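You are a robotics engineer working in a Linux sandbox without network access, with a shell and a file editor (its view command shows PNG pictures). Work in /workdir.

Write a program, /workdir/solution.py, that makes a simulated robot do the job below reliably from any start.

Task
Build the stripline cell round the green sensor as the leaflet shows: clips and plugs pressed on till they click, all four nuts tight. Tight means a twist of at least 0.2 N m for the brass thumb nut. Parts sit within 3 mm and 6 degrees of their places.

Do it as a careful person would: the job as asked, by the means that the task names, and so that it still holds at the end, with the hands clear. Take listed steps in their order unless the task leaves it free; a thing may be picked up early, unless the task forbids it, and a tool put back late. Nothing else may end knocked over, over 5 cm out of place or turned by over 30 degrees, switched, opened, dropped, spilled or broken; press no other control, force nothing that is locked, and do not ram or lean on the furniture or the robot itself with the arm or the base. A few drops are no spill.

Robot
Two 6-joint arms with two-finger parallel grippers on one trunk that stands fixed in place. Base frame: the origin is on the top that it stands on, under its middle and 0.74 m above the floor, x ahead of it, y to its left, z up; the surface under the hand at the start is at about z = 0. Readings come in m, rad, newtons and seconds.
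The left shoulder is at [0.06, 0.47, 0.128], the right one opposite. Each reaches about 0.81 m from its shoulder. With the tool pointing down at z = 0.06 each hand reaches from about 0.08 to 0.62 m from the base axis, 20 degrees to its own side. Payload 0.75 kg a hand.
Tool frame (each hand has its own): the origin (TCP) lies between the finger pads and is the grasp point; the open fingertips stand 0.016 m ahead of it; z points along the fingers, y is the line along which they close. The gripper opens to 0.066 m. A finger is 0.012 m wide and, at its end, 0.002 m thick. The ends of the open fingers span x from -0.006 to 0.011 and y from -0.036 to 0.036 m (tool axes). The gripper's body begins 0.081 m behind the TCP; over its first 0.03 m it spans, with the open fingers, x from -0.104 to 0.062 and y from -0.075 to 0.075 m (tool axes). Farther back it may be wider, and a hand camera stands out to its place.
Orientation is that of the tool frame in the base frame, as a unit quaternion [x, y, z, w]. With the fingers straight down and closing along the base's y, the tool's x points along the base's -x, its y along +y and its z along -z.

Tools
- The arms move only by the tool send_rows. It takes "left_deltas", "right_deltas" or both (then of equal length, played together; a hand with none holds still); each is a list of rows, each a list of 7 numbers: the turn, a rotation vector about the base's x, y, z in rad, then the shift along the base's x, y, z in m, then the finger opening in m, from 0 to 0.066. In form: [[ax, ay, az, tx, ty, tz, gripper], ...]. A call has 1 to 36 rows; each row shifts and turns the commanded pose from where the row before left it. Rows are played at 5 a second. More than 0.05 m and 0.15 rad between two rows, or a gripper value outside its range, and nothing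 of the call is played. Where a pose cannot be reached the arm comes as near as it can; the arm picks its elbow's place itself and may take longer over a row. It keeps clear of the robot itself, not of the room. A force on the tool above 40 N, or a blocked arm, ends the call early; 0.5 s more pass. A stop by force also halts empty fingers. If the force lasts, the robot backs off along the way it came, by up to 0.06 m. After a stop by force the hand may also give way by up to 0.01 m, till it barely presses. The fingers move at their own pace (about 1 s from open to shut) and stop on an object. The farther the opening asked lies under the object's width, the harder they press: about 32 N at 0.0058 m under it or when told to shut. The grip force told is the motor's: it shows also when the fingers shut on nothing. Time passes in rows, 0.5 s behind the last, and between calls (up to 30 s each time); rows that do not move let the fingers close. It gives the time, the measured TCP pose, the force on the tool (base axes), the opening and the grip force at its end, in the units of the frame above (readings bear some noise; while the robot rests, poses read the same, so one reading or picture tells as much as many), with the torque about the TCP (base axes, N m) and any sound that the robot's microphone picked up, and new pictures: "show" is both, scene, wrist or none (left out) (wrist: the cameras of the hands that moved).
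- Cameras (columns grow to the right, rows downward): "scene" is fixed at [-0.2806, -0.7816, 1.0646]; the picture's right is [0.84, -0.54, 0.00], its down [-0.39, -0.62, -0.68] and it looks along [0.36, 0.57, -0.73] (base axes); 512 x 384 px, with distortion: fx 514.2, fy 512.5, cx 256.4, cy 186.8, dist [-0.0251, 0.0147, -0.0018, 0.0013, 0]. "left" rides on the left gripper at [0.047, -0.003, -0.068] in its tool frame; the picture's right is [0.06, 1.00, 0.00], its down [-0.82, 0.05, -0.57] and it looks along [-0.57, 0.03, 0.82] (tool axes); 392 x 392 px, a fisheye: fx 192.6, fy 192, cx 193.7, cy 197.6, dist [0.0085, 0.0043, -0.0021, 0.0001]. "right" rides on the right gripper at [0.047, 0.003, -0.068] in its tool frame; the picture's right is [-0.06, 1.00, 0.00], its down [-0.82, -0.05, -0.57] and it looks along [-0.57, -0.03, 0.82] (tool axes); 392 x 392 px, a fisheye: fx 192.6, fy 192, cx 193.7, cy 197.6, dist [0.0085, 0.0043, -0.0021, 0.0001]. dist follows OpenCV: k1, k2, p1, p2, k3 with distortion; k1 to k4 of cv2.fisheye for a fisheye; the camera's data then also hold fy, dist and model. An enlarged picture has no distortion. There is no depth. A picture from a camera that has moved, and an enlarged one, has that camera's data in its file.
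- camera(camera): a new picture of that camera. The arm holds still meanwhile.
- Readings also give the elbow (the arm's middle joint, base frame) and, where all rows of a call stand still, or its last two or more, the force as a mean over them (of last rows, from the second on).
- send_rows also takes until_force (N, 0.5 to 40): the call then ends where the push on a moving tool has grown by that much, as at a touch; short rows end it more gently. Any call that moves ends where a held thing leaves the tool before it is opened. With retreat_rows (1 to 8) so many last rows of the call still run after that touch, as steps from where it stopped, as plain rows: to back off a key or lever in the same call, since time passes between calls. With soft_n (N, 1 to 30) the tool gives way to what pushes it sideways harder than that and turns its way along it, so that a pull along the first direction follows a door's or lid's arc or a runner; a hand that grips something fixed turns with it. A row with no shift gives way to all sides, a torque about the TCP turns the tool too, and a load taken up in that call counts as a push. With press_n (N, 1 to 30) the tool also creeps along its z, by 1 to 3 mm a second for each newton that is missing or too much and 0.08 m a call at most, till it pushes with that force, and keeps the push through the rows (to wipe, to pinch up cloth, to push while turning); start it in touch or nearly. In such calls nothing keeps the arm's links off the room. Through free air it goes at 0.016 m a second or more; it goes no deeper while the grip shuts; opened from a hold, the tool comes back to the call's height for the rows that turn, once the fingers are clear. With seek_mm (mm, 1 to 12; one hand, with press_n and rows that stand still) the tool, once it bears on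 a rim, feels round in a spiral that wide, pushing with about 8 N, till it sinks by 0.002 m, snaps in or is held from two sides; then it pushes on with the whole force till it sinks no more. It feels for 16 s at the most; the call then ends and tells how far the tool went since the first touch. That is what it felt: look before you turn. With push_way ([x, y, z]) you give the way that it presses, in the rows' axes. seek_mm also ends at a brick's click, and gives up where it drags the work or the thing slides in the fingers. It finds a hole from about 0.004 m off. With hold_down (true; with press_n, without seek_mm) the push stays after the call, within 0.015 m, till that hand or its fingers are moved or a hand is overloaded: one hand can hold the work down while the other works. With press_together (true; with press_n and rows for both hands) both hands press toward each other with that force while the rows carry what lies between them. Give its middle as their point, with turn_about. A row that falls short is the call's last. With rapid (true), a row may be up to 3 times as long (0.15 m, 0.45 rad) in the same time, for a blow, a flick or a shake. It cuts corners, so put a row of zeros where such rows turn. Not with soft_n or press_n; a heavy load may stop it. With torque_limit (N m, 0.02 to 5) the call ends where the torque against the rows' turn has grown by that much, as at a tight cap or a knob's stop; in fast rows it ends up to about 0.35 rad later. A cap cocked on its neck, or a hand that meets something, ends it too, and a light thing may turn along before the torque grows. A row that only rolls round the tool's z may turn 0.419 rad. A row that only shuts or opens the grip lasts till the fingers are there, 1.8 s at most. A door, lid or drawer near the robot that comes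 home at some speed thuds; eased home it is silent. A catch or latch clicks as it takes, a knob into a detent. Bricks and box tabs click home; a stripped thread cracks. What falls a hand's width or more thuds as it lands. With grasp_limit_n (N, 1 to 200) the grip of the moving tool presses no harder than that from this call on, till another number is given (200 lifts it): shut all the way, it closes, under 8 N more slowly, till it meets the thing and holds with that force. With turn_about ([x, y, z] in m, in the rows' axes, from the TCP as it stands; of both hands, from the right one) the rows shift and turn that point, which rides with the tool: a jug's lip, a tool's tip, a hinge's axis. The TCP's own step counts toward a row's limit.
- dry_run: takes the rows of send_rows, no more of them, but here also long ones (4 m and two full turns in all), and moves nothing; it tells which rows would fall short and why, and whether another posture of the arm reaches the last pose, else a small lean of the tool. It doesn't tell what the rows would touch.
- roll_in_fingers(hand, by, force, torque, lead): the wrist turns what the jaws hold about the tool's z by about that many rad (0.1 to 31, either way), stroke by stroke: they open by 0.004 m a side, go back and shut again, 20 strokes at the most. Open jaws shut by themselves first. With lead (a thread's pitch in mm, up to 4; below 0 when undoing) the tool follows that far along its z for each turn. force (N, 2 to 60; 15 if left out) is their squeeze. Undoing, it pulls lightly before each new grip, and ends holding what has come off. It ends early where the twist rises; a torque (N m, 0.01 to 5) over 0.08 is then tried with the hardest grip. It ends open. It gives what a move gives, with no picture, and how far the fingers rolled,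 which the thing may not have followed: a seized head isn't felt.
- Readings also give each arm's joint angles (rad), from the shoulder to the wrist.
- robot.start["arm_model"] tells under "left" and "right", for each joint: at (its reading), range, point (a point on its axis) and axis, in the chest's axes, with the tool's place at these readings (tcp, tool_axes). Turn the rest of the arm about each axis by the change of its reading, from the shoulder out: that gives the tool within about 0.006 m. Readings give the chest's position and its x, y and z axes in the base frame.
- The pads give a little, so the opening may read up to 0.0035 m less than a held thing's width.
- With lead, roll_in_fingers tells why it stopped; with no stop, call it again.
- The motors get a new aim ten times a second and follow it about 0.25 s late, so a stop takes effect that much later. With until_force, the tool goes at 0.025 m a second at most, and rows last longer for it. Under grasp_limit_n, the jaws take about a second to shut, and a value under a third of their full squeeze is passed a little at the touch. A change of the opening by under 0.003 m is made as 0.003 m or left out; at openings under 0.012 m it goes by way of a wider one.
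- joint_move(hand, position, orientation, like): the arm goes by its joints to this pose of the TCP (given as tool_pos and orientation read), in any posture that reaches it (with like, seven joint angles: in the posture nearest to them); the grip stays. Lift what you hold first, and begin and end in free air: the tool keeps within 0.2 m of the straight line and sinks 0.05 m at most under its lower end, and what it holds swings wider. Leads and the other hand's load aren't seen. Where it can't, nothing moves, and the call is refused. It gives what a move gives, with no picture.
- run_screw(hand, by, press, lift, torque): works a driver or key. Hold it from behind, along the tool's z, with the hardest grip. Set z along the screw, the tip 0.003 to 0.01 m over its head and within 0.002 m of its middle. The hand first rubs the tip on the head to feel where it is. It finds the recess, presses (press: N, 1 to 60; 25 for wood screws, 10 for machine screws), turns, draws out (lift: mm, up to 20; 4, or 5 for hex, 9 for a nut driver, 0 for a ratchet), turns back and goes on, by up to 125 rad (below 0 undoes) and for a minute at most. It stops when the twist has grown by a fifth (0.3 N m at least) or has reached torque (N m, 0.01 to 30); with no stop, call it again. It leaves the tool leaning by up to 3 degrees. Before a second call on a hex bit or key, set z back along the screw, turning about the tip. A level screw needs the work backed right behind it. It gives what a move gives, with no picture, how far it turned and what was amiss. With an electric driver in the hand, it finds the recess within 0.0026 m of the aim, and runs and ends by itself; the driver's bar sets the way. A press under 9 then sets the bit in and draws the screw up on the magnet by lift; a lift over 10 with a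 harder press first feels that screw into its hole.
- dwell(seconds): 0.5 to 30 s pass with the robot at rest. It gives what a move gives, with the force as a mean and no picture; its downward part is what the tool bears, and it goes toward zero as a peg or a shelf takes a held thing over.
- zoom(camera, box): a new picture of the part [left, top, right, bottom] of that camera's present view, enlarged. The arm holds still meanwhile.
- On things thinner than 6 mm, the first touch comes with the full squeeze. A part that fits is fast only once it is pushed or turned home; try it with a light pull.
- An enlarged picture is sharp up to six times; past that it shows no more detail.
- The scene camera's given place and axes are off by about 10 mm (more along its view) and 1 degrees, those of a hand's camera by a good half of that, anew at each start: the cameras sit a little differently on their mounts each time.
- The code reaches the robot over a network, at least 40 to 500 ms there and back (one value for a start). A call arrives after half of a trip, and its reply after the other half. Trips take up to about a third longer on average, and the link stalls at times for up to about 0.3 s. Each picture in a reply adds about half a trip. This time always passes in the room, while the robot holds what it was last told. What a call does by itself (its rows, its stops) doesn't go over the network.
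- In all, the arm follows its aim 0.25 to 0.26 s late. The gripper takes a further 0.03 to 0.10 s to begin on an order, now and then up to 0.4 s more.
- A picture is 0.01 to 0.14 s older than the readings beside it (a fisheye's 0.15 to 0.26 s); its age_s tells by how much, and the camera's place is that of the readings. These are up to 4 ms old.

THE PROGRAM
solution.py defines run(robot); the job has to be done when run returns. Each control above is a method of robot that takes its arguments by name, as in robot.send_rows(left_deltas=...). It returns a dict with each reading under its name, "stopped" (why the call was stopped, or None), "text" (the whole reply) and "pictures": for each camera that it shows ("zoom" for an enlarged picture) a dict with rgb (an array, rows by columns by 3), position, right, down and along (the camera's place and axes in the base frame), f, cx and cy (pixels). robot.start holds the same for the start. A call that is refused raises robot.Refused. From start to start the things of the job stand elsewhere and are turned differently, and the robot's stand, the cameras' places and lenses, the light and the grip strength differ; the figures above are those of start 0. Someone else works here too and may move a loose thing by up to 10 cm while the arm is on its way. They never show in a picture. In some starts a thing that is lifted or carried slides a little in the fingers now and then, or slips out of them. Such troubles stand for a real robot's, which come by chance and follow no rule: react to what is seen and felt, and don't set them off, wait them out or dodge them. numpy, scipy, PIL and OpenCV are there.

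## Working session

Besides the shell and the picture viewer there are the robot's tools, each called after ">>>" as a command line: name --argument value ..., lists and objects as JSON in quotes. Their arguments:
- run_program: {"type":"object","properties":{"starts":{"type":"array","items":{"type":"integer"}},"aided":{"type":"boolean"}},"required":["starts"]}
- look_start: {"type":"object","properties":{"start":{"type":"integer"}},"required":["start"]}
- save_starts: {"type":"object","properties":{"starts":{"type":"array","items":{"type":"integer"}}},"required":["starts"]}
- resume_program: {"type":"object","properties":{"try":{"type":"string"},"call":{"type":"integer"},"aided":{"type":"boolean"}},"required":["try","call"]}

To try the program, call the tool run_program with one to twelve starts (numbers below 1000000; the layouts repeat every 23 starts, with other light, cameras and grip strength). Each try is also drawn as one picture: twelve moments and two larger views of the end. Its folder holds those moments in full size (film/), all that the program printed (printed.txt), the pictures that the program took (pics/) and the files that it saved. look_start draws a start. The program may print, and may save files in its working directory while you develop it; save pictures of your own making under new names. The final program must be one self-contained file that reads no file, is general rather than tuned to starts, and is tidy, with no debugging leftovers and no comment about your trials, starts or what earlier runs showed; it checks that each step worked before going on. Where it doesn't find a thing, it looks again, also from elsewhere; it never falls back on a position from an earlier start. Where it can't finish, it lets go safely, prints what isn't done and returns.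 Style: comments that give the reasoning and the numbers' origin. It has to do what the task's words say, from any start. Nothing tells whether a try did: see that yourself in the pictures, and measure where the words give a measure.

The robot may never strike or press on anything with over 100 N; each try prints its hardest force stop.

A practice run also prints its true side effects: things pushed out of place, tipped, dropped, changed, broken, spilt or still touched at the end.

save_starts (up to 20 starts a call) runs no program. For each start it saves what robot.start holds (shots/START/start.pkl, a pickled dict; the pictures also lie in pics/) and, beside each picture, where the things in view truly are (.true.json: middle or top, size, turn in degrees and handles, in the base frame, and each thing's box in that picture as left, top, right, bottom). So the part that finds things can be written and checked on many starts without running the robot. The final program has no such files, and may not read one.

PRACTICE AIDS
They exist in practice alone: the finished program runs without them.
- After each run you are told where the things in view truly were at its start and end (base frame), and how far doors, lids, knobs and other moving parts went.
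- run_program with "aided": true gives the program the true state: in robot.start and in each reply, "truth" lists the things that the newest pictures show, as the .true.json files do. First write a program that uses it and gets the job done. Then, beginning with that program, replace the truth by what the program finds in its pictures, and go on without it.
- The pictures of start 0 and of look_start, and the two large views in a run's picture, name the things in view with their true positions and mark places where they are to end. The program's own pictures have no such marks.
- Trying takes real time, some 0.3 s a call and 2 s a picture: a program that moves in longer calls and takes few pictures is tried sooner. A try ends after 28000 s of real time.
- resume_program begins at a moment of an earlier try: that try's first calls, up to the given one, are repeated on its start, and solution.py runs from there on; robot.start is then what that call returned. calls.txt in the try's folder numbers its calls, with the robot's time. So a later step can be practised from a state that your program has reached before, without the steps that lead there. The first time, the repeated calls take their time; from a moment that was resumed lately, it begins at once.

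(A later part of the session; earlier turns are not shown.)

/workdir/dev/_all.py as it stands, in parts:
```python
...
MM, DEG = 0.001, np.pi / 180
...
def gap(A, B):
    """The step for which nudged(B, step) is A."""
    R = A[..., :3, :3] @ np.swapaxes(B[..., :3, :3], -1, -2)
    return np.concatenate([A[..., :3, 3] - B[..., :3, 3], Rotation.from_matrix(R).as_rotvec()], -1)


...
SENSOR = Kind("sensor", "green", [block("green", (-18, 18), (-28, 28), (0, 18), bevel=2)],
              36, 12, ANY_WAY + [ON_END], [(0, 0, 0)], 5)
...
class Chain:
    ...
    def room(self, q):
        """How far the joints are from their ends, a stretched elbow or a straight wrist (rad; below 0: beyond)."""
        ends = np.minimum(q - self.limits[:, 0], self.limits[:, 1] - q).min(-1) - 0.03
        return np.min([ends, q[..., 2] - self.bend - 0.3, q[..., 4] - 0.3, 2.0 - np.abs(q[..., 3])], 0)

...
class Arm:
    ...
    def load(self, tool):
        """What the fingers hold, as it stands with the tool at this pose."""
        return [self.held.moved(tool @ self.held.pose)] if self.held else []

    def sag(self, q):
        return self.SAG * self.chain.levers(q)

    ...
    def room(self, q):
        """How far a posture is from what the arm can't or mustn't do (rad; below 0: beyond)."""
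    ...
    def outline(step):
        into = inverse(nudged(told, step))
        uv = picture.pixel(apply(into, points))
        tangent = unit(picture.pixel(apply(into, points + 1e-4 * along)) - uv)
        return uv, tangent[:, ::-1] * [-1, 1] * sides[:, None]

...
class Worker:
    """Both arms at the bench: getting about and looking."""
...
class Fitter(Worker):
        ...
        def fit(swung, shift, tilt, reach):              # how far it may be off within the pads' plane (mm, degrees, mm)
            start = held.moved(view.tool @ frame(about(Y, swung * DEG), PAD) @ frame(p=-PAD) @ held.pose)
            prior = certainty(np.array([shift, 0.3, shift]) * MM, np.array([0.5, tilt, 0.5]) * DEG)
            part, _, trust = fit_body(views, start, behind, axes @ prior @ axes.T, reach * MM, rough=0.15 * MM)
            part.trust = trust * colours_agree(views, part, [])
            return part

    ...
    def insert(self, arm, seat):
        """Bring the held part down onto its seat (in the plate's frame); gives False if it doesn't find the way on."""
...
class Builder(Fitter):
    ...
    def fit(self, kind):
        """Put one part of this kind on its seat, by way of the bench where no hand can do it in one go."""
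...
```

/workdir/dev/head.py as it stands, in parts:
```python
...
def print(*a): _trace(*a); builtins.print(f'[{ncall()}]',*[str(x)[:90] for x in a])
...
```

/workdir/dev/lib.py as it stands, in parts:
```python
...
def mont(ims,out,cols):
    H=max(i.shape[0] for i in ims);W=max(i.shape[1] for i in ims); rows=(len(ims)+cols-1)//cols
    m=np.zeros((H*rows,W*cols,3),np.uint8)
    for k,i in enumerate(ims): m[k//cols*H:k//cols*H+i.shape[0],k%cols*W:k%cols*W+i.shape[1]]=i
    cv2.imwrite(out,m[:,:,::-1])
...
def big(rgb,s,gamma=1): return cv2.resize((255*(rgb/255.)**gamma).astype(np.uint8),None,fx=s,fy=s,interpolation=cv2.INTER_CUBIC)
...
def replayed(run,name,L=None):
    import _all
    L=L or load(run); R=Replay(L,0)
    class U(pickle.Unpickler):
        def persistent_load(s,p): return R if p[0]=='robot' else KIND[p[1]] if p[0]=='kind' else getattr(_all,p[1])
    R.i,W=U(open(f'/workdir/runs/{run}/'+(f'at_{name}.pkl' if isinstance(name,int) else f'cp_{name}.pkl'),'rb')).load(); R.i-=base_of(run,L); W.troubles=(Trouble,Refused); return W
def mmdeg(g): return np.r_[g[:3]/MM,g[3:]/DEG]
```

>>> run_program --starts '[69,71,73,75,77,79,81,83,85,87]'

```text
start 69: the program ran to its end; ended at 1546 s after 606 calls; force stops 0; side effects: none; picture: runs/053_start69/film.png
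truly, at the start (base frame, m): pillar middle [0.289, 0.239, 0.044], turned 175.0 degrees; pillar middle [0.285, 0.188, 0.044], turned 175.0 degrees; pillar middle [0.237, 0.244, 0.044], turned 175.0 degrees; pillar middle [0.233, 0.192, 0.044], turned 175.0 degrees; white insulator middle [0.039, 0.205, 0.017], turned 103.0 degrees; white insulator middle [0.308, 0.131, 0.017], turned -150.0 degrees; green sensor middle [0.3, -0.399, 0.009], turned 24.0 degrees; copper strip middle [0.377, 0.123, 0.013], turned -83.0 degrees; cell roof middle [0.4, -0.018, 0.026], turned -84.0 degrees; brass thumb nut middle [0.055, -0.185, 0.009], turned -105.0 degrees; brass thumb nut middle [-0.076, -0.226, 0.009], turned -40.0 degrees; brass thumb nut middle [0.023, -0.124, 0.009], turned 72.0 degrees; brass thumb nut middle [0.334, -0.255, 0.009], turned -67.0 degrees; contact clip middle [0.343, 0.274, 0.008], turned 41.0 degrees; contact clip middle [0.301, 0.316, 0.008], turned 143.0 degrees; blue attenuator middle [0.419, -0.245, 0.009], turned -146.0 degrees
truly, at the end (base frame, m): pillar middle [0.289, 0.239, 0.044], turned 175.0 degrees; pillar middle [0.285, 0.188, 0.044], turned 175.0 degrees; pillar middle [0.237, 0.244, 0.044], turned 175.0 degrees; pillar middle [0.233, 0.192, 0.044], turned 175.0 degrees; white insulator middle [0.185, -0.11, 0.029], turned -57.0 degrees; green sensor middle [0.185, -0.02, 0.021], turned 89.0 degrees; copper strip middle [0.185, -0.02, 0.047], turned -90.0 degrees; cell roof middle [0.408, -0.155, 0.025], turned -100.0 degrees; brass thumb nut middle [0.055, -0.185, 0.009], turned -105.0 degrees; brass thumb nut middle [-0.076, -0.226, 0.009], turned -40.0 degrees; brass thumb nut middle [0.023, -0.124, 0.009], turned 72.0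 degrees; brass thumb nut middle [0.334, -0.255, 0.009], turned -67.0 degrees; contact clip middle [0.343, 0.274, 0.008], turned 41.0 degrees; contact clip middle [0.301, 0.316, 0.008], turned 143.0 degrees; blue attenuator middle [0.421, -0.252, 0.009], turned -55.0 degrees; red load middle [0.05, -0.292, 0.009], turned -10.0 degrees
[140] Trouble: dropped
[151] Trouble: dropped
[204] Trouble: no strip is to be seen
[254] Trouble: no strip is to be seen
[304] Trouble: no strip is to be seen
[354] Trouble: no strip is to be seen
[404] Trouble: no strip is to be seen
[454] Trouble: no strip is to be seen
[504] Trouble: no strip is to be seen
[554] Trouble: no strip is to be seen
[604] Trouble: no strip is to be seen
[605] Not done: strip, clip, pillar, roof

start 71: the program ran to its end; ended at 2794 s after 1089 calls; force stops 3, the hardest at 42 N; side effects: none; picture: runs/053_start71/film.png
truly, at the start (base frame, m): pillar middle [0.383, 0.279, 0.044], turned -174.0 degrees; pillar middle [0.389, 0.228, 0.044], turned -174.0 degrees; pillar middle [0.332, 0.274, 0.044], turned -174.0 degrees; pillar middle [0.337, 0.222, 0.044], turned -174.0 degrees; white insulator middle [0.157, 0.169, 0.017], turned -71.0 degrees; white insulator middle [0.466, 0.285, 0.017], turned 24.0 degrees; green sensor middle [0.498, -0.322, 0.009], turned -76.0 degrees; copper strip middle [0.474, 0.108, 0.013], turned -87.0 degrees; cell roof middle [0.498, -0.117, 0.026], turned 91.0 degrees; brass thumb nut middle [0.427, -0.392, 0.009], turned 47.0 degrees; brass thumb nut middle [0.309, -0.367, 0.009], turned 64.0 degrees; brass thumb nut middle [0.393, -0.185, 0.009], turned -63.0 degrees; brass thumb nut middle [0.178, -0.4, 0.009], turned 73.0 degrees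; contact clip middle [0.402, 0.101, 0.008], turned 120.0 degrees; contact clip middle [0.401, 0.058, 0.008], turned -167.0 degrees; blue attenuator middle [0.156, -0.31, 0.009], turned -115.0 degrees
truly, at the end (base frame, m): pillar middle [0.383, 0.279, 0.044], turned -174.0 degrees; pillar middle [0.389, 0.228, 0.044], turned -174.0 degrees; pillar middle [0.332, 0.274, 0.044], turned -174.0 degrees; pillar middle [0.337, 0.222, 0.044], turned -174.0 degrees; white insulator middle [0.285, 0.07, 0.029], turned -72.0 degrees; white insulator middle [0.463, 0.11, 0.024], turned 13.0 degrees; green sensor middle [0.286, -0.021, 0.021], turned -90.0 degrees; copper strip middle [0.474, 0.108, 0.013], turned -87.0 degrees; cell roof middle [0.498, -0.117, 0.026], turned 91.0 degrees; brass thumb nut middle [0.427, -0.392, 0.009], turned 47.0 degrees; brass thumb nut middle [0.309, -0.367, 0.009], turned 64.0 degrees; brass thumb nut middle [0.393, -0.185, 0.009], turned -63.0 degrees; brass thumb nut middle [0.178, -0.4, 0.009], turned 73.0 degrees; contact clip middle [0.402, 0.101, 0.008], turned 120.0 degrees; contact clip middle [0.401, 0.058, 0.008], turned -167.0 degrees; blue attenuator middle [0.156, -0.31, 0.009], turned -115.0 degrees
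[79] Trouble: dropped
[248] Trouble: no insulator is to be seen
[386] Trouble: no insulator is to be seen
[455] Trouble: no insulator is to be seen
[532] Trouble: no insulator is to be seen
[619] Trouble: no insulator is to be seen
[700] Trouble: no insulator is to be seen
[792] Trouble: no insulator is to be seen
[856] Trouble: no insulator is to be seen
[924] Trouble: no insulator is to be seen
[1013] Trouble: the insulator lay where it couldn't be taken
[1086] Trouble: no insulator is to be seen
[1088] Not done: insulator, strip, clip, pillar, roof

start 73: the program ran to its end; ended at 907 s after 398 calls; force stops 0; side effects: none; picture: runs/053_start73/film.png
truly, at the start (base frame, m): pillar middle [0.378, 0.243, 0.044], turned -179.0 degrees; pillar middle [0.379, 0.191, 0.044], turned -179.0 degrees; pillar middle [0.326, 0.242, 0.044], turned -179.0 degrees; pillar middle [0.327, 0.19, 0.044], turned -179.0 degrees; white insulator middle [0.327, 0.328, 0.017], turned 120.0 degrees; white insulator middle [0.153, -0.036, 0.017], turned -74.0 degrees; green sensor middle [0.419, -0.269, 0.009], turned -41.0 degrees; copper strip middle [0.466, 0.117, 0.013], turned -97.0 degrees; cell roof middle [0.461, -0.109, 0.026], turned -93.0 degrees; brass thumb nut middle [0.315, -0.413, 0.009], turned 67.0 degrees; brass thumb nut middle [0.301, -0.324, 0.009], turned -109.0 degrees; brass thumb nut middle [0.473, -0.341, 0.009], turned -130.0 degrees; brass thumb nut middle [0.148, -0.23, 0.017], turned 23.0 degrees; contact clip middle [0.386, 0.312, 0.008], turned -125.0 degrees; contact clip middle [0.273, 0.32, 0.008], turned -67.0 degrees; blue attenuator middle [0.081, -0.026, 0.009], turned 69.0 degrees
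truly, at the end (base frame, m): pillar middle [0.378, 0.243, 0.044], turned -179.0 degrees; pillar middle [0.379, 0.191, 0.044], turned -179.0 degrees; pillar middle [0.326, 0.242, 0.044], turned -179.0 degrees; pillar middle [0.327, 0.19, 0.044], turned -179.0 degrees; white insulator middle [0.285, 0.07, 0.029], turned 107.0 degrees; white insulator middle [0.285, -0.11, 0.029], turned -103.0 degrees; green sensor middle [0.286, -0.02, 0.021], turned -90.0 degrees; copper strip middle [0.316, -0.014, 0.024], turned -90.0 degrees; cell roof middle [0.461, -0.109, 0.026], turned -93.0 degrees; brass thumb nut middle [0.315, -0.413, 0.009], turned 67.0 degrees; brass thumb nut middle [0.301, -0.324, 0.009], turned -109.0 degrees; brass thumb nut middle [0.473, -0.341, 0.009], turned -130.0 degrees; contact clip middle [0.386, 0.312, 0.008], turned -125.0 degrees; contact clip middle [0.273, 0.32, 0.008], turned -67.0 degrees; blue attenuator middle [0.081, -0.026, 0.009], turned 69.0 degrees; coaxial plug holder middle [0.35, -0.27, 0.007], turned -90.0 degrees
[133] Trouble: dropped
[161] Trouble: the strip lay where it couldn't be taken
[184] Trouble: the strip lay where it couldn't be taken
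[205] Trouble: the strip lay where it couldn't be taken
[231] Trouble: the strip lay where it couldn't be taken
[250] Trouble: the strip lay where it couldn't be taken
[301] Trouble: no strip is to be seen
[351] Trouble: no strip is to be seen
[384] Trouble: the strip lies where it can't be taken
[395] Trouble: the strip lay where it couldn't be taken
[397] Not done: strip, clip, pillar, roof

start 75: the program ran to its end; ended at 1012 s after 545 calls; force stops 0; side effects: none; picture: runs/053_start75/film.png
truly, at the start (base frame, m): pillar middle [0.379, 0.249, 0.044], turned -177.0 degrees; pillar middle [0.382, 0.198, 0.044], turned -177.0 degrees; pillar middle [0.327, 0.247, 0.044], turned -177.0 degrees; pillar middle [0.33, 0.195, 0.044], turned -177.0 degrees; white insulator middle [0.398, 0.34, 0.017], turned -78.0 degrees; white insulator middle [0.52, 0.018, 0.017], turned -165.0 degrees; green sensor middle [0.426, -0.249, 0.009], turned -101.0 degrees; copper strip middle [0.457, 0.115, 0.013], turned -90.0 degrees; cell roof middle [0.502, 0.156, 0.024], turned 88.0 degrees; brass thumb nut middle [0.496, -0.156, 0.009], turned 24.0 degrees; brass thumb nut middle [0.194, -0.379, 0.009], turned -22.0 degrees; brass thumb nut middle [0.492, -0.319, 0.009], turned 71.0 degrees; brass thumb nut middle [0.183, -0.268, 0.012], turned -103.0 degrees; contact clip middle [0.153, 0.285, 0.008], turned 3.0 degrees; contact clip middle [0.3, 0.307, 0.008], turned 179.0 degrees; blue attenuator middle [0.119, -0.037, 0.009], turned -159.0 degrees
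truly, at the end (base frame, m): pillar middle [0.229, -0.072, 0.048], turned 86.0 degrees; pillar middle [0.229, 0.032, 0.048], turned -149.0 degrees; pillar middle [0.341, -0.072, 0.048], turned 118.0 degrees; white insulator middle [0.285, -0.11, 0.029], turned -176.0 degrees; copper strip middle [0.286, -0.02, 0.047], turned -90.0 degrees; cell roof middle [0.284, -0.019, 0.098], turned 90.0 degrees; brass thumb nut middle [0.496, -0.156, 0.009], turned 24.0 degrees; brass thumb nut middle [0.194, -0.379, 0.009], turned -22.0 degrees; brass thumb nut middle [0.492, -0.319, 0.009], turned 71.0 degrees; brass thumb nut middle [0.183, -0.268, 0.012], turned -103.0 degrees; contact clip middle [0.285, -0.11, 0.056], turned -146.0 degrees; blue attenuator middle [0.119, -0.037, 0.009], turned -159.0 degrees; red load middle [0.103, -0.208, 0.009], turned 8.0 degrees; coaxial plug holder middle [0.35, -0.27, 0.007], turned -90.0 degrees; brass nut board middle [0.261, -0.265, 0.004], turned -96.0 degrees; cell parts board middle [0.302, 0.222, 0.01], turned -86.0 degrees
[53] Trouble: dropped
[135] Trouble: dropped
[183] Trouble: dropped
[283] Trouble: dropped
[544] The cell is built.

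start 77: the program ran to its end; ended at 1331 s after 643 calls; force stops 0; side effects: none; picture: runs/053_start77/film.png
truly, at the start (base frame, m): pillar middle [0.383, 0.238, 0.044], turned 174.0 degrees; pillar middle [0.377, 0.187, 0.044], turned 174.0 degrees; pillar middle [0.331, 0.243, 0.044], turned 174.0 degrees; pillar middle [0.326, 0.192, 0.044], turned 174.0 degrees; white insulator middle [0.098, 0.157, 0.017], turned 26.0 degrees; white insulator middle [0.399, 0.339, 0.017], turned 48.0 degrees; green sensor middle [0.437, -0.401, 0.009], turned -58.0 degrees; copper strip middle [0.458, 0.163, 0.013], turned -94.0 degrees; cell roof middle [0.465, -0.115, 0.026], turned -90.0 degrees; brass thumb nut middle [0.428, -0.274, 0.009], turned 105.0 degrees; brass thumb nut middle [0.298, -0.375, 0.009], turned 145.0 degrees; brass thumb nut middle [0.515, -0.282, 0.009], turned -116.0 degrees; brass thumb nut middle [0.074, -0.154, 0.009], turned 77.0 degrees; contact clip middle [0.396, 0.058, 0.008], turned 153.0 degrees; contact clip middle [0.538, 0.022, 0.008], turned -67.0 degrees; blue attenuator middle [0.103, -0.086, 0.009], turned -166.0 degrees
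truly, at the end (base frame, m): pillar middle [0.383, 0.238, 0.044], turned 174.0 degrees; pillar middle [0.38, 0.186, 0.044], turned 174.0 degrees; pillar middle [0.331, 0.243, 0.044], turned 174.0 degrees; pillar middle [0.326, 0.192, 0.044], turned 174.0 degrees; white insulator middle [0.285, -0.11, 0.029], turned 40.0 degrees; white insulator middle [0.285, 0.07, 0.029], turned 49.0 degrees; green sensor middle [0.285, -0.019, 0.021], turned -90.0 degrees; copper strip middle [0.348, 0.107, 0.035], turned -103.0 degrees; cell roof middle [0.465, -0.115, 0.026], turned -90.0 degrees; brass thumb nut middle [0.428, -0.274, 0.009], turned 105.0 degrees; brass thumb nut middle [0.298, -0.375, 0.009], turned 145.0 degrees; brass thumb nut middle [0.515, -0.282, 0.009], turned -116.0 degrees; brass thumb nut middle [0.074, -0.154, 0.009], turned 77.0 degrees; contact clip middle [0.396, 0.058, 0.008], turned 153.0 degrees; contact clip middle [0.538, 0.022, 0.008], turned -67.0 degrees; blue attenuator middle [0.103, -0.086, 0.009], turned -166.0 degrees
[55] Trouble: dropped
[74] Trouble: the right arm stopped: stopped in row 1 (right hand): the held thing left the too
[181] Trouble: dropped
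[233] Trouble: no strip is to be seen
[284] Trouble: no strip is to be seen
[335] Trouble: no strip is to be seen
[386] Trouble: no strip is to be seen
[437] Trouble: no strip is to be seen
[488] Trouble: no strip is to be seen
[539] Trouble: no strip is to be seen
[590] Trouble: no strip is to be seen
[641] Trouble: no strip is to be seen
[642] Not done: strip, clip, pillar, roof

start 79: the program ran to its end; ended at 1592 s after 689 calls; force stops 74, the hardest at 68 N; side effects: cell clip on the floor; picture: runs/053_start79/film.png
truly, at the start (base frame, m): pillar middle [0.372, 0.245, 0.044], turned 180.0 degrees; pillar middle [0.371, 0.193, 0.044], turned 180.0 degrees; pillar middle [0.32, 0.246, 0.044], turned 180.0 degrees; pillar middle [0.319, 0.194, 0.044], turned 180.0 degrees; white insulator middle [0.322, 0.301, 0.017], turned -173.0 degrees; white insulator middle [0.125, 0.279, 0.017], turned 83.0 degrees; green sensor middle [0.451, -0.209, 0.009], turned -75.0 degrees; copper strip middle [0.459, 0.159, 0.013], turned -88.0 degrees; cell roof middle [0.486, -0.042, 0.026], turned 82.0 degrees; brass thumb nut middle [0.468, -0.357, 0.009], turned 0.0 degrees; brass thumb nut middle [0.128, -0.17, 0.017], turned -175.0 degrees; brass thumb nut middle [0.277, -0.296, 0.009], turned 74.0 degrees; brass thumb nut middle [0.129, -0.284, 0.009], turned 68.0 degrees; contact clip middle [0.394, 0.355, 0.008], turned 129.0 degrees; contact clip middle [0.145, 0.191, 0.008], turned -142.0 degrees; blue attenuator middle [0.518, -0.189, 0.009], turned 171.0 degrees
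truly, at the end (base frame, m): pillar middle [0.372, 0.245, 0.044], turned 180.0 degrees; pillar middle [0.371, 0.193, 0.044], turned 180.0 degrees; pillar middle [0.32, 0.246, 0.044], turned 180.0 degrees; pillar middle [0.319, 0.194, 0.044], turned 180.0 degrees; white insulator middle [0.285, 0.07, 0.029], turned 170.0 degrees; white insulator middle [0.285, -0.11, 0.029], turned -82.0 degrees; green sensor middle [0.284, -0.021, 0.021], turned -90.0 degrees; copper strip middle [0.285, -0.021, 0.047], turned -90.0 degrees; cell roof middle [0.54, -0.411, 0.014], turned 58.0 degrees; brass thumb nut middle [0.468, -0.357, 0.009], turned 0.0 degrees; brass thumb nut middle [0.128, -0.17, 0.017], turned -175.0 degrees; brass thumb nut middle [0.277, -0.296, 0.009], turned 74.0 degrees; brass thumb nut middle [0.129, -0.284, 0.009], turned 68.0 degrees; contact clip middle [0.285, 0.07, 0.056], turned 128.0 degrees; blue attenuator middle [0.518, -0.189, 0.009], turned 171.0 degrees; red load middle [0.278, -0.245, 0.009], turned 8.0 degrees
[125] Trouble: dropped
[138] Trouble: dropped
[207] Trouble: dropped
[269] Trouble: no clip is to be seen
[323] Trouble: the clip is no longer where it was
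[344] Trouble: the fingers did not get the clip
[410] Trouble: the clip lay where it couldn't be taken
[459] Trouble: the fingers did not get the clip
[520] Trouble: the clip lay where it couldn't be taken
[561] Trouble: the clip lay where it couldn't be taken
[631] Trouble: no clip is to be seen
[684] Trouble: the left arm stopped: stopped in row 3 (left hand): the arm was blocked (hand on 
[685] Not done: clip, pillar, roof
[686] Trouble: the left arm stopped: stopped in row 4 (left hand): the force on the tool passed 
[688] Trouble: the left arm stopped: stopped in row 3 (left hand): the force on the tool passed

start 81: the program ran to its end; ended at 538 s after 271 calls; force stops 1, the hardest at 40 N; side effects: none; picture: runs/053_start81/film.png
truly, at the start (base frame, m): pillar middle [0.378, 0.256, 0.044], turned 180.0 degrees; pillar middle [0.378, 0.204, 0.044], turned 180.0 degrees; pillar middle [0.326, 0.256, 0.044], turned 180.0 degrees; pillar middle [0.326, 0.204, 0.044], turned 180.0 degrees; white insulator middle [0.058, 0.156, 0.017], turned 130.0 degrees; white insulator middle [0.298, 0.383, 0.017], turned -82.0 degrees; green sensor middle [0.485, -0.264, 0.009], turned 169.0 degrees; copper strip middle [0.488, 0.121, 0.013], turned -93.0 degrees; cell roof middle [0.485, -0.106, 0.026], turned -89.0 degrees; brass thumb nut middle [0.339, -0.37, 0.009], turned 88.0 degrees; brass thumb nut middle [0.443, -0.393, 0.009], turned -161.0 degrees; brass thumb nut middle [0.407, -0.266, 0.009], turned -19.0 degrees; brass thumb nut middle [0.088, -0.172, 0.009], turned 138.0 degrees; contact clip middle [0.431, 0.298, 0.008], turned 150.0 degrees; contact clip middle [0.054, 0.278, 0.008], turned 112.0 degrees; blue attenuator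 middle [0.135, -0.076, 0.009], turned -16.0 degrees
truly, at the end (base frame, m): pillar middle [0.397, 0.196, 0.044], turned -178.0 degrees; pillar middle [0.344, 0.246, 0.044], turned 174.0 degrees; pillar middle [0.346, 0.194, 0.044], turned -177.0 degrees; white insulator middle [0.285, -0.111, 0.029], turned 132.0 degrees; white insulator middle [0.285, 0.068, 0.029], turned -81.0 degrees; green sensor middle [0.284, -0.02, 0.021], turned -90.0 degrees; copper strip middle [0.307, 0.176, 0.019], turned -98.0 degrees; cell roof middle [0.485, -0.106, 0.026], turned -89.0 degrees; brass thumb nut middle [0.339, -0.37, 0.009], turned 88.0 degrees; brass thumb nut middle [0.443, -0.393, 0.009], turned -161.0 degrees; brass thumb nut middle [0.407, -0.266, 0.009], turned -19.0 degrees; brass thumb nut middle [0.088, -0.172, 0.009], turned 138.0 degrees; contact clip middle [0.054, 0.278, 0.008], turned 112.0 degrees; blue attenuator middle [0.135, -0.076, 0.009], turned -16.0 degrees; red load middle [0.244, -0.415, 0.009], turned -106.0 degrees; coaxial plug holder middle [0.35, -0.27, 0.007], turned -90.0 degrees
[52] Trouble: dropped
[160] Trouble: dropped
[182] Trouble: the left arm stopped: stopped in row 8 (left hand): the force on the tool passed 
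[186] Trouble: the strip is no longer where it was
[199] Trouble: the strip lies where it can't be taken
[211] Trouble: the strip lay where it couldn't be taken
[223] Trouble: the strip lies where it can't be taken
[232] Trouble: the strip lay where it couldn't be taken
[244] Trouble: the strip lies where it can't be taken
[256] Trouble: the strip lay where it couldn't be taken
[268] Trouble: the strip lies where it can't be taken
[270] Not done: strip, clip, pillar, roof

start 83: the program ran to its end; ended at 637 s after 269 calls; force stops 0; side effects: none; picture: runs/053_start83/film.png
truly, at the start (base frame, m): pillar middle [0.333, 0.243, 0.044], turned -179.0 degrees; pillar middle [0.334, 0.191, 0.044], turned -179.0 degrees; pillar middle [0.281, 0.242, 0.044], turned -179.0 degrees; pillar middle [0.282, 0.19, 0.044], turned -179.0 degrees; white insulator middle [0.227, 0.32, 0.017], turned -43.0 degrees; white insulator middle [0.166, 0.116, 0.017], turned 111.0 degrees; green sensor middle [0.041, -0.122, 0.009], turned -94.0 degrees; copper strip middle [0.498, 0.124, 0.013], turned -96.0 degrees; cell roof middle [0.479, -0.14, 0.026], turned -99.0 degrees; brass thumb nut middle [0.162, -0.014, 0.009], turned -86.0 degrees; brass thumb nut middle [0.51, -0.351, 0.009], turned -60.0 degrees; brass thumb nut middle [0.396, -0.348, 0.009], turned 29.0 degrees; brass thumb nut middle [0.156, -0.373, 0.009], turned 80.0 degrees; contact clip middle [0.184, 0.204, 0.016], turned -104.0 degrees; contact clip middle [0.409, 0.271, 0.008], turned 53.0 degrees; blue attenuator middle [0.215, -0.369, 0.009], turned -179.0 degrees
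truly, at the end (base frame, m): pillar middle [0.333, 0.243, 0.044], turned -179.0 degrees; pillar middle [0.334, 0.191, 0.044], turned -179.0 degrees; pillar middle [0.281, 0.242, 0.044], turned -179.0 degrees; pillar middle [0.282, 0.19, 0.044], turned -179.0 degrees; white insulator middle [0.227, 0.32, 0.017], turned -43.0 degrees; white insulator middle [0.166, 0.116, 0.017], turned 111.0 degrees; green sensor middle [0.192, -0.125, 0.018], turned -88.0 degrees; copper strip middle [0.498, 0.124, 0.013], turned -96.0 degrees; cell roof middle [0.479, -0.14, 0.026], turned -99.0 degrees; brass thumb nut middle [0.162, -0.014, 0.009], turned -86.0 degrees; brass thumb nut middle [0.51, -0.351, 0.009], turned -60.0 degrees; brass thumb nut middle [0.396, -0.348, 0.009], turned 29.0 degrees; brass thumb nut middle [0.156, -0.373, 0.009], turned 80.0 degrees; contact clip middle [0.184, 0.204, 0.016], turned -104.0 degrees; contact clip middle [0.409, 0.271, 0.008], turned 53.0 degrees; blue attenuator middle [0.215, -0.369, 0.009], turned -179.0 degrees
[50] Trouble: the fingers can't get round the sensor
[78] Trouble: the sensor lay where it couldn't be taken
[104] Trouble: the sensor lay where it couldn't be taken
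[124] Trouble: the sensor lay where it couldn't be taken
[151] Trouble: the sensor lay where it couldn't be taken
[174] Trouble: the sensor lay where it couldn't be taken
[201] Trouble: the sensor lay where it couldn't be taken
[223] Trouble: the sensor lay where it couldn't be taken
[244] Trouble: the sensor lay where it couldn't be taken
[266] Trouble: the sensor lay where it couldn't be taken
[268] Not done: sensor, insulator, strip, clip, pillar, roof

start 85: the program ran to its end; ended at 843 s after 453 calls; force stops 0; side effects: none; picture: runs/053_start85/film.png
truly, at the start (base frame, m): pillar middle [0.263, 0.268, 0.044], turned 178.0 degrees; pillar middle [0.261, 0.216, 0.044], turned 178.0 degrees; pillar middle [0.211, 0.27, 0.044], turned 178.0 degrees; pillar middle [0.209, 0.218, 0.044], turned 178.0 degrees; white insulator middle [0.449, 0.218, 0.017], turned -21.0 degrees; white insulator middle [0.464, 0.164, 0.017], turned 108.0 degrees; green sensor middle [0.329, -0.37, 0.009], turned -133.0 degrees; copper strip middle [0.357, 0.115, 0.013], turned -90.0 degrees; cell roof middle [0.378, -0.024, 0.026], turned -111.0 degrees; brass thumb nut middle [0.433, -0.176, 0.009], turned -125.0 degrees; brass thumb nut middle [0.299, -0.261, 0.009], turned -105.0 degrees; brass thumb nut middle [0.425, -0.288, 0.009], turned -46.0 degrees; brass thumb nut middle [0.024, -0.207, 0.009], turned 122.0 degrees; contact clip middle [-0.098, 0.115, 0.008], turned 3.0 degrees; contact clip middle [0.07, 0.045, 0.008], turned 161.0 degrees; blue attenuator middle [0.367, -0.231, 0.009], turned 155.0 degrees
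truly, at the end (base frame, m): pillar middle [0.241, 0.032, 0.048], turned -171.0 degrees; pillar middle [0.129, 0.032, 0.048], turned 165.0 degrees; pillar middle [0.241, -0.072, 0.048], turned 51.0 degrees; pillar middle [0.129, -0.072, 0.048], turned 63.0 degrees; white insulator middle [0.185, -0.11, 0.029], turned 86.0 degrees; copper strip middle [0.185, -0.02, 0.047], turned -90.0 degrees; cell roof middle [0.185, -0.02, 0.098], turned -90.0 degrees; brass thumb nut middle [0.433, -0.176, 0.009], turned -125.0 degrees; brass thumb nut middle [0.299, -0.262, 0.009], turned -105.0 degrees; brass thumb nut middle [0.426, -0.283, 0.009], turned -47.0 degrees; brass thumb nut middle [0.024, -0.207, 0.009], turned 122.0 degrees; contact clip middle [0.185, -0.11, 0.056], turned 175.0 degrees; blue attenuator middle [0.367, -0.231, 0.009], turned 155.0 degrees; red load middle [0.247, -0.353, 0.009], turned -136.0 degrees; coaxial plug holder middle [0.25, -0.27, 0.007], turned -90.0 degrees; cell parts board middle [0.181, 0.25, 0.01], turned -90.0 degrees
[157] Trouble: dropped
[168] Trouble: dropped
[452] The cell is built.

start 87: the program ran to its end; ended at 924 s after 574 calls; force stops 0; side effects: none; picture: runs/053_start87/film.png
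truly, at the start (base frame, m): pillar middle [0.286, 0.265, 0.044], turned -179.0 degrees; pillar middle [0.287, 0.213, 0.044], turned -179.0 degrees; pillar middle [0.234, 0.264, 0.044], turned -179.0 degrees; pillar middle [0.236, 0.212, 0.044], turned -179.0 degrees; white insulator middle [0.085, 0.352, 0.017], turned 113.0 degrees; white insulator middle [0.32, 0.318, 0.017], turned 24.0 degrees; green sensor middle [0.391, -0.333, 0.009], turned 9.0 degrees; copper strip middle [0.411, 0.121, 0.013], turned -99.0 degrees; cell roof middle [0.413, -0.124, 0.026], turned 90.0 degrees; brass thumb nut middle [0.281, -0.415, 0.009], turned -180.0 degrees; brass thumb nut middle [0.187, -0.397, 0.009], turned 40.0 degrees; brass thumb nut middle [0.262, -0.365, 0.009], turned -55.0 degrees; brass thumb nut middle [0.357, -0.262, 0.009], turned 53.0 degrees; contact clip middle [0.288, 0.148, 0.008], turned -80.0 degrees; contact clip middle [0.171, 0.337, 0.008], turned -79.0 degrees; blue attenuator middle [0.012, -0.166, 0.009], turned -113.0 degrees
truly, at the end (base frame, m): pillar middle [0.129, 0.031, 0.048], turned 169.0 degrees; pillar middle [0.241, 0.031, 0.048], turned 137.0 degrees; pillar middle [0.24, -0.074, 0.048], turned -120.0 degrees; pillar middle [0.129, -0.074, 0.048], turned -152.0 degrees; white insulator middle [0.185, -0.111, 0.029], turned 160.0 degrees; copper strip middle [0.185, -0.021, 0.047], turned 90.0 degrees; cell roof middle [0.185, -0.021, 0.098], turned 90.0 degrees; brass thumb nut middle [0.281, -0.415, 0.009], turned -180.0 degrees; brass thumb nut middle [0.187, -0.397, 0.009], turned 40.0 degrees; brass thumb nut middle [0.262, -0.365, 0.009], turned -55.0 degrees; brass thumb nut middle [0.357, -0.262, 0.009], turned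 53.0 degrees; contact clip middle [0.185, 0.068, 0.056], turned -124.0 degrees; contact clip middle [0.185, -0.112, 0.056], turned 47.0 degrees; blue attenuator middle [0.012, -0.166, 0.009], turned -113.0 degrees; red load middle [0.009, -0.247, 0.009], turned -81.0 degrees; coaxial plug holder middle [0.25, -0.27, 0.007], turned -90.0 degrees
[100] Trouble: dropped
[255] Trouble: the insulator lay where it couldn't be taken
[274] Trouble: the insulator is no longer where it was
[326] Trouble: dropped
[573] The cell is built.
```

```bash
cd /workdir && sed -n 1,40p runs/053_start83/trace.txt | cut -c1-170; cat dev/shw.py
```

```text
[43] missing [] weak []
[43] CP sensor0 92 447
[47]   seen sensor l [ 2.  -1.1 -1.4 -1.6 -0.8] 0.72 U -1.2
[47] take sensor l direct 0.42 11 10 [0.047, -0.126, 0.009]
Trouble: the fingers can't get round the sensor
[50] TROUBLE above
[52] CP sensor0 139 480
[63]   seen sensor r [-0.4  1.8 -3.4 -1.   1.6] 0.73 L -0.62
[63] hunt sensor [([0.031, -0.126, 0.018], 'L', 0.73)]
[66]   seen sensor r [ 0.7  0.5  0.5  0.4 -0.1] 0.77 L 0.08
[69]   seen sensor r [-0.8  0.  -1.   1.3  0.5] 0.74 L -1.41
[72]   seen sensor r [ 0.6 -0.2  1.1 -1.4 -0.5] 0.76 L 0.15
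[78] sweep sensor r [0.031, -0.126, 0.018] [53.43  0.23] 16.01 1 [-0.2 -0.6 -4.5]
Trouble: the sensor lay where it couldn't be taken
[78] TROUBLE above
[80] CP sensor0 205 554
[90]   seen sensor r [ 1.2  0.7 -1.6 -0.4  1.1] 0.74 L -0.41
[90] hunt sensor [([0.081, -0.128, 0.018], 'L', 0.74)]
[93]   seen sensor r [-0.2  0.3 -0.2  0.8  0. ] 0.7 L -0.6
[96]   seen sensor r [ 18.2  -3.1   0.3  29.2 177.4] 0.77 L -0.05
[99]   seen sensor r [-0.4  0.  -0.6  0.9  0.1] 0.68 L -0.92
[104] sweep sensor r [0.08, -0.128, 0.018] [-53.64  -0.03] 16.76 1 [ 0.6  0.1 -4.4]
Trouble: the sensor lay where it couldn't be taken
[104] TROUBLE above
[106] CP sensor0 263 619
[116]   seen sensor r [ 0.3  0.9 -2.  -0.8  0. ] 0.73 L -0.8
[116] hunt sensor [([0.029, -0.12, 0.018], 'L', 0.73)]
[119]   seen sensor r [ 0.3 -0.3  0.1  0.5 -0.2] 0.74 L -0.54
[124] sweep sensor r [0.029, -0.12, 0.018] [-31.18  18.  ] 17.27 0 [ 0.8 -0.3 -4.9]
Trouble: the sensor lay where it couldn't be taken
[124] TROUBLE above
[126] CP sensor0 310 664
[136]   seen sensor r [-0.3  1.3 -4.1  0.9  1.8] 0.72 L -1.47
[136] hunt sensor [([0.0, -0.109, 0.017], 'L', 0.72)]
[139]   seen sensor r [ 0.7 -0.7  1.7 -0.8 -0.1] 0.75 L 0.48
[142]   seen sensor r [-0.5 -1.2 -2.1  0.6 -0.2] 0.77 L -1.82
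[145]   seen sensor r [ 0.2  0.9  1.9 -0.7  0.2] 0.75 L 0.18
[151] sweep sensor r [0.0, -0.11, 0.018] [53.8  -0.91] 17.8 1 [ 0.4  1.  -4.2]
Trouble: the sensor lay where it couldn't be taken
[151] TROUBLE above
# python dev/shw.py RUN CALL0 CALL1 [cols] [size]: montage of the pictures taken in those calls (program numbering)
import sys; sys.path.insert(0,'/workdir/dev')
from lib import *
run=sys.argv[1]; a,b=int(sys.argv[2]),int(sys.argv[3]); cols=int(sys.argv[4]) if len(sys.argv)>4 else 4; size=int(sys.argv[5]) if len(sys.argv)>5 else 392
L=load(run); n=len(open(f'/workdir/runs/{run}/calls.txt').read().strip().split('\n')); last=int(open(f'/workdir/runs/{run}/calls.txt').read().strip().split('\n')[-1].split()[0]); base=last-(len(L)-1)
ims=[label(cv2.resize(picof(L,i)['rgb'],(size,size),interpolation=cv2.INTER_AREA),f'{i+base} {L[i][0]}') for i in range(1,len(L)) if a<=i+base<=b and L[i][2].get('pictures')]
mont(ims,'/workdir/tmp/m.png',cols); print(len(ims))
```

View /workdir/runs/053_start83/film.png

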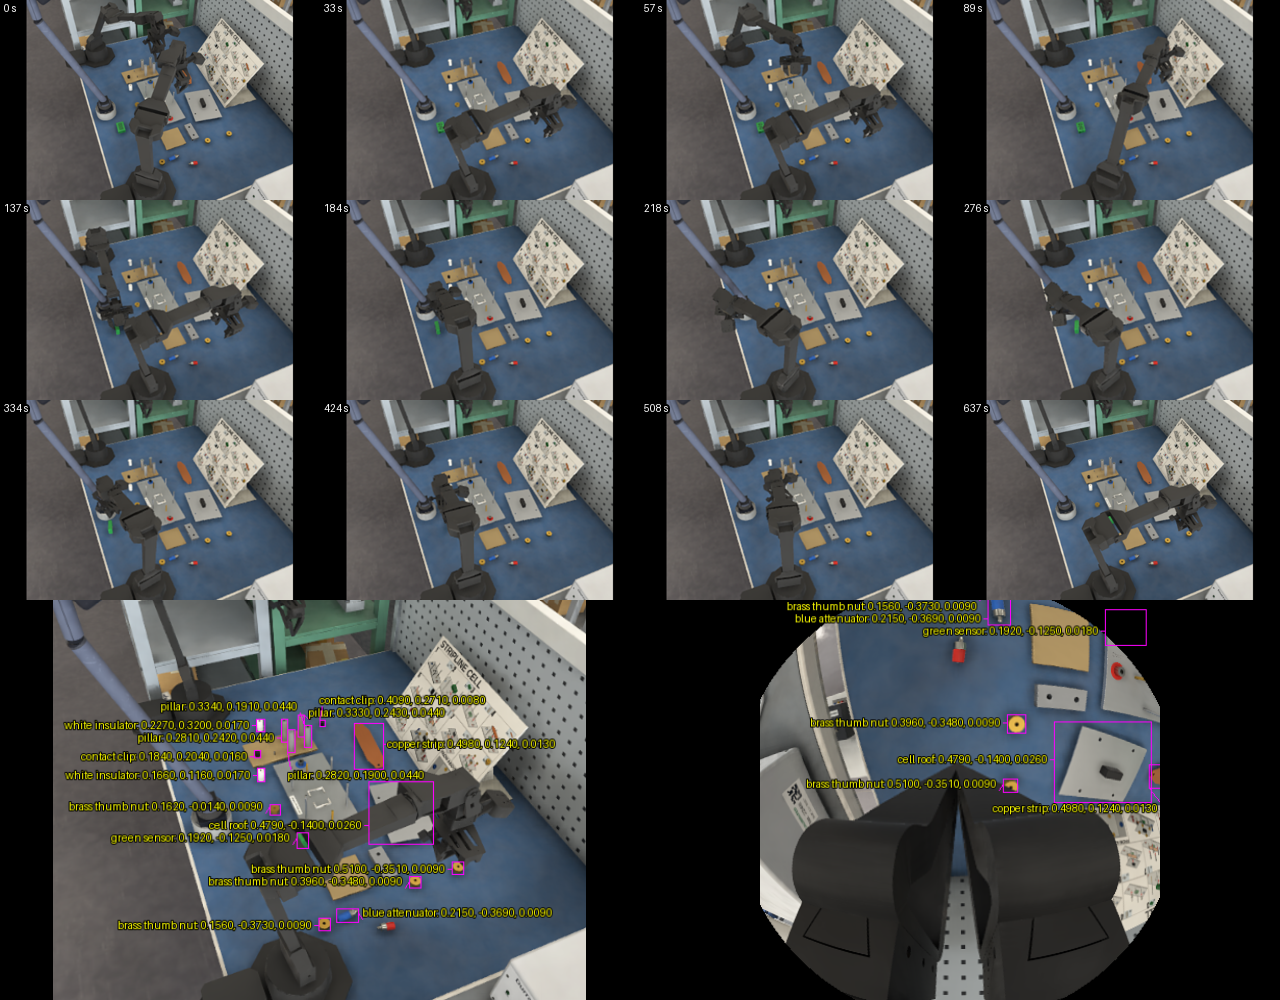

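```bash
cd /workdir && cat > dev/t56.py <<'E'
import sys; sys.path.insert(0,'dev')
from lib import *
import _all
np.set_printoptions(precision=1,suppress=True,linewidth=200)
run='053_start83'; L=load(run); W=replayed(run,43,L); ims=[]
oe=Worker.examine
def ex(W,a,p,v=None):
    V=[]; z0=a.zoom; a.zoom=lambda *x:(V.extend([x[0],z0(*x)]),V[-1])[1]
    r=oe(W,a,p,v); del a.zoom
    for v in V: ims.append(outline(v,[r],big(v.rgb,1.5),1.5))
    return r
Worker.examine=ex
ol=Arm.line
def line(a,T,*x):
    r=ol(a,T,*x); print(W.robot.i,'goal',T[:3,3]/MM,'off',mmdeg(gap(a.pose,T)),a.force,'w',a.width,a.q/DEG,'room',a.room(a.q)); return r
Arm.line=line
try: W.fit(SENSOR)
except Trouble as e: print(e)
for i in range(44,53): print(i,L[i][0],L[i][2].get('t'),[x for x in L[i][2]['text'].split('\n') if not x.startswith(('left','right','chest','t:'))])
mont(ims,'tmp/m.png',2)
E
python dev/t56.py | cut -c1-330
```

```text
48 goal [  47.1 -126.3   22.9] off [ 4.6 -3.5 12.7 -1.2 -0.  -0.2] [ 1.2 -5.4 14.4] w 0.046 [92.1 47.8 53.5 -2.3 66.2 -0.6] room 0.35831006820098654
49 goal [  47.1 -126.3   22.9] off [-6.   1.9 -4.7  0.1  0.1 -0.4] [ 0.2  3.9 11. ] w 0.046 [93.1 48.5 55.3 -2.4 64.9  0.3] room 0.3451908477356689
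50 goal [  47.1 -126.3   22.9] off [-5.6  2.5 -4.9  0.4  0.  -0.5] [-1.7 -1.6  6.4] w 0.0461 [93.1 48.6 55.1 -2.4 65.3  0.1] room 0.34373492370137504
the fingers can't get round the sensor
44 send_rows 123.7 []
45 send_rows 129.8 []
46 camera None ['taken']
47 zoom None ['1.91 times; it has an f, cx and cy of its own']
48 send_rows 133.8 []
49 send_rows 135.1 []
50 send_rows 136.2 []
51 send_rows 137.4 []
52 send_rows 138.9 []
```

View /workdir/tmp/m.png

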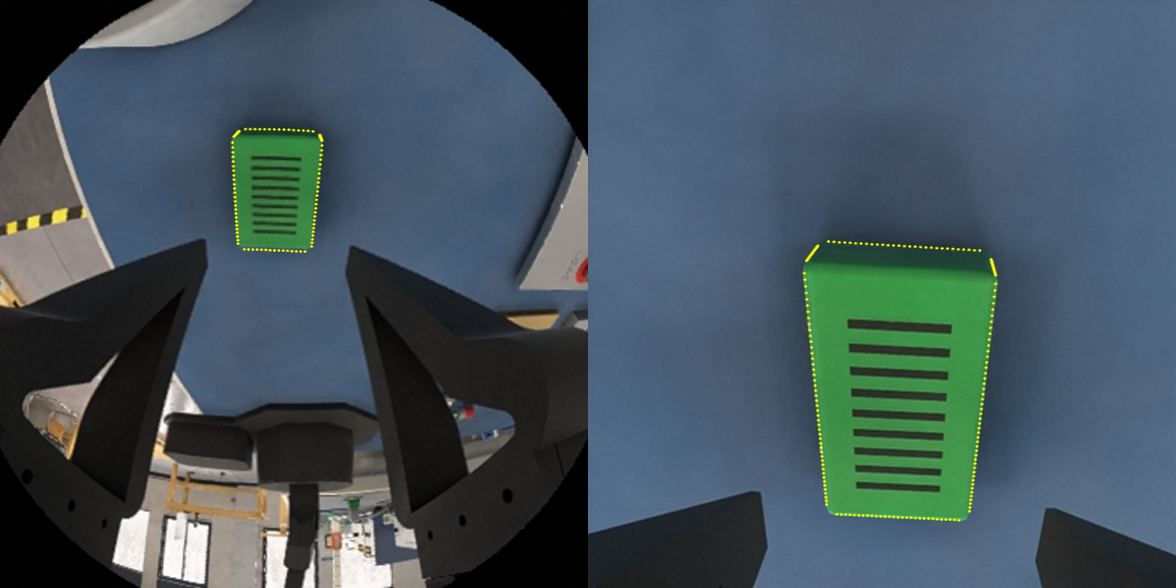

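```bash
cd /workdir && cat > dev/t57.py <<'E'
import sys; sys.path.insert(0,'dev')
from lib import *
import _all
np.set_printoptions(precision=1,suppress=True,linewidth=200,sign=' ',floatmode='fixed')
run='053_start83'; L=load(run); W=replayed(run,43,L)
of=Arm.follow
def follow(a,path,*x,**k):
    q0,aim0=a.q,a.aim; lag0=a.pull-a.q; of(a,path,*x,**k)
    print(W.robot.i,a.side,'lag0',lag0*1e3,'want',(path[-1]-q0)*1e3,'\n     daim',(a.aim-aim0)*1e3,'got',(a.q-q0)*1e3,'err',(a.q-path[-1])*1e3,'aim-q',(a.aim+a.sag(a.q)-a.q)*1e3)
Arm.follow=follow
try: W.fit(SENSOR)
except Trouble as e: print(e)
E
python dev/t57.py | cut -c1-330
```

```text
44 right lag0 [-2.6 -7.3  4.7  1.3  0.9 -3.3] want [-280.7 -491.9  519.1    4.1  -13.3 -283.3] 
     daim [-282.0 -490.8  521.5    4.7  -15.7 -284.1] got [-280.7 -494.7  508.3    1.1   -8.5 -281.7] err [ -0.0  -2.8 -10.8  -2.9   4.8   1.6] aim-q [ -4.9 -12.7  15.0   5.9  -5.4  -8.9]
45 left lag0 [-4.0 -1.9  7.0  1.1  0.3 -4.0] want [1489.0  977.1 -878.1   14.4 -252.0 -155.5] 
     daim [1497.0  980.0 -878.9   15.4 -254.4 -155.5] got [1481.8  972.9 -892.0   15.7 -239.1 -166.2] err [ -7.2  -4.2 -13.9   1.3  12.9 -10.7] aim-q [-1.9  7.3 18.7  3.2 -6.1 -8.5]
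48 left lag0 [ 5.2  8.0  9.3 -0.9 -2.9  6.2] want [  10.9    9.1  159.0  -19.6 -194.0   26.1] 
     daim [   9.6   13.2  156.8  -20.6 -192.8   23.9] got [   2.5   -4.9  145.2  -17.2 -186.5   13.3] err [ -8.4 -14.0 -13.9   2.4   7.5 -12.8] aim-q [  6.5  21.4  32.7  -1.9 -13.5   4.4]
49 left lag0 [ 4.0 12.0  7.0 -2.0 -1.5  4.0] want [ 8.4 14.0 13.9 -2.4 -7.5 12.8] 
     daim [ 8.4 14.2 14.0 -2.4 -7.5 12.8] got [ 18.4  13.1  31.5  -1.8 -22.1  15.3] err [ 10.0  -0.9  17.7   0.6 -14.6   2.4] aim-q [-3.5 22.3 15.0 -2.5  1.1  1.9]
50 left lag0 [-4.0 12.0 -7.0 -2.0  1.5  1.6] want [-10.0   0.9 -17.7  -0.6  14.6  -2.4] 
     daim [-10.0   0.8 -17.7  -0.6  14.6  -8.0] got [-0.6  1.5 -3.0  0.1  6.5 -2.8] err [ 9.4  0.6 14.6  0.7 -8.1 -0.3] aim-q [-12.8  21.6   0.3  -3.1   9.2  -3.3]
the fingers can't get round the sensor
```

```bash
cd /workdir && cat runs/04[6-9]_*/trace.txt runs/05[02]_*/trace.txt | grep "^Trouble" | cut -c1-75 | sed 's/row [0-9]*/row/; s/left arm\|right arm/arm/; s/(left hand)\|(right hand)//' | sort | uniq -c | sort -rn; ls -d runs/04[6-9]_* runs/05[02]_* | wc -l; for f in runs/04[5-9]_*/trace.txt runs/05[023]_*/trace.txt; do grep -B12 "^Trouble.*held thing left" $f | grep -E " take |held thing left" | grep -v Trouble | cut -c1-110 | sed "s|^|$(dirname $f | cut -c6-) |"; done
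```

```text
     10 Trouble: the insulator is no longer where it was
     10 Trouble: the clip looks different from each side
      7 Trouble: no nut is to be seen
      6 Trouble: the pillar lay where it couldn't be taken
      6 Trouble: no sensor is to be seen
      5 Trouble: the sensor lies out of reach
      5 Trouble: the arm stopped: stopped in row : the held thi
      4 Trouble: the sensor is no longer where it was
      4 Trouble: the arm stopped: stopped in row : the held thing
      4 Trouble: the arm can't get where it is sent
      3 Trouble: the pillar is no longer where it was
      3 Trouble: the fingers did not get the nut
      3 Trouble: no free way for the arm
      3 Trouble: dropped
      2 Trouble: the nut is no longer where it was
      1 Trouble: the sensor lies where it can't be taken
      1 Trouble: the roof is no longer where it was
      1 Trouble: the red plug is no longer where it was
      1 Trouble: the pillar sticks half way
      1 Trouble: the nut is not on its seat
      1 Trouble: the fingers did not get the sensor
      1 Trouble: the fingers did not get the pillar
      1 Trouble: the clip is no longer where it was
      1 Trouble: the blue plug lay where it couldn't be taken
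      1 Trouble: the blue plug is no longer where it was
      1 Trouble: the arm stopped: stopped in row : the held th
      1 Trouble: the arm stopped: stopped in row : the force on t
      1 Trouble: the arm stopped: stopped in row : the arm was
      1 Trouble: the arm can't get where it was sent
27
045_start7 [769] take blue plug r to [0.13 0.11] 3.12 20 20 [0.114, -0.302, 0.011]
045_start7 [786] take blue plug l direct 2.16 40 50 [0.141, 0.121, 0.011]
045_start7 [792]     heard: thud | stopped in row 16 (left hand): the held thing left the tool; the commanded pose is now
049_start10 [303] take pillar l direct 0.7 20 20 [0.32, 0.194, 0.045]
049_start10 [308]     stopped in row 6 (left hand): the held thing left the tool; the commanded pose is now the measured o
049_start10 [388] take roof r direct 0.11 0 0 [0.54, -0.421, 0.016]
049_start10 [394]     stopped in row 6 (right hand): the held thing left the tool; the commanded pose is now the measured 
049_start9 [309] take pillar l direct 1.04 20 20 [0.33, 0.267, 0.046]
049_start9 [315]     stopped in row 6 (left hand): the held thing left the tool; the commanded pose is now the measured o
050_start15 [127] take strip l direct 0.31 2 0 [0.398, 0.125, 0.015]
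050_start15 [131]     stopped in row 5 (left hand): the held thing left the tool; the commanded pose is now the measured o
050_start15 [866] take blue plug r to [0.38 0.06] 3.35 20 20 [0.063, -0.311, 0.01]
050_start15 [884] take blue plug l direct 2.3 40 50 [0.375, 0.081, 0.01]
050_start15 [890]     stopped in row 5 (left hand): the held thing left the tool; the commanded pose is now the measured o
052_start28 [361] take nut r direct 0.06 0 0 [0.06, -0.133, 0.01]
052_start28 [379] take nut r direct 0.1 0 0 [0.146, -0.159, 0.011]
052_start28 [383]     heard: thud | stopped in row 10 (right hand): the held thing left the tool; the commanded pose is no
052_start29 [873] take blue plug l direct 2.29 40 50 [0.158, 0.122, 0.01]
052_start29 [892] take red plug r direct 2.22 40 50 [0.105, -0.206, 0.011]
052_start29 [897]     stopped in row 5 (right hand): the held thing left the tool; the commanded pose is now the measured 
052_start34 [877] take blue plug l direct 2.13 40 50 [0.138, -0.14, 0.01]
052_start34 [900] take red plug r to [ 0.15 -0.16] 2.11 0 0 [0.131, -0.068, 0.011]
052_start34 [906]     stopped in row 9 (right hand): the held thing left the tool; the commanded pose is now the measured 
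052_start39 [561] take nut r direct 2.29 40 50 [0.229, -0.075, 0.104]
052_start39 [581] take nut r direct 2.61 40 50 [0.234, 0.013, 0.104]
052_start39 [588]     stopped in row 7 (right hand): the held thing left the tool; the commanded pose is now the measured 
052_start60 [361] take nut r direct 0.08 0 0 [0.518, -0.35, 0.011]
052_start60 [366]     stopped in row 5 (right hand): the held thing left the tool; the commanded pose is now the measured 
053_start77 [68] take sensor r direct 1.1 1 0 [0.331, -0.133, 0.021]
053_start77 [74]     stopped in row 1 (right hand): the held thing left the tool; the commanded pose is now the measured o
```

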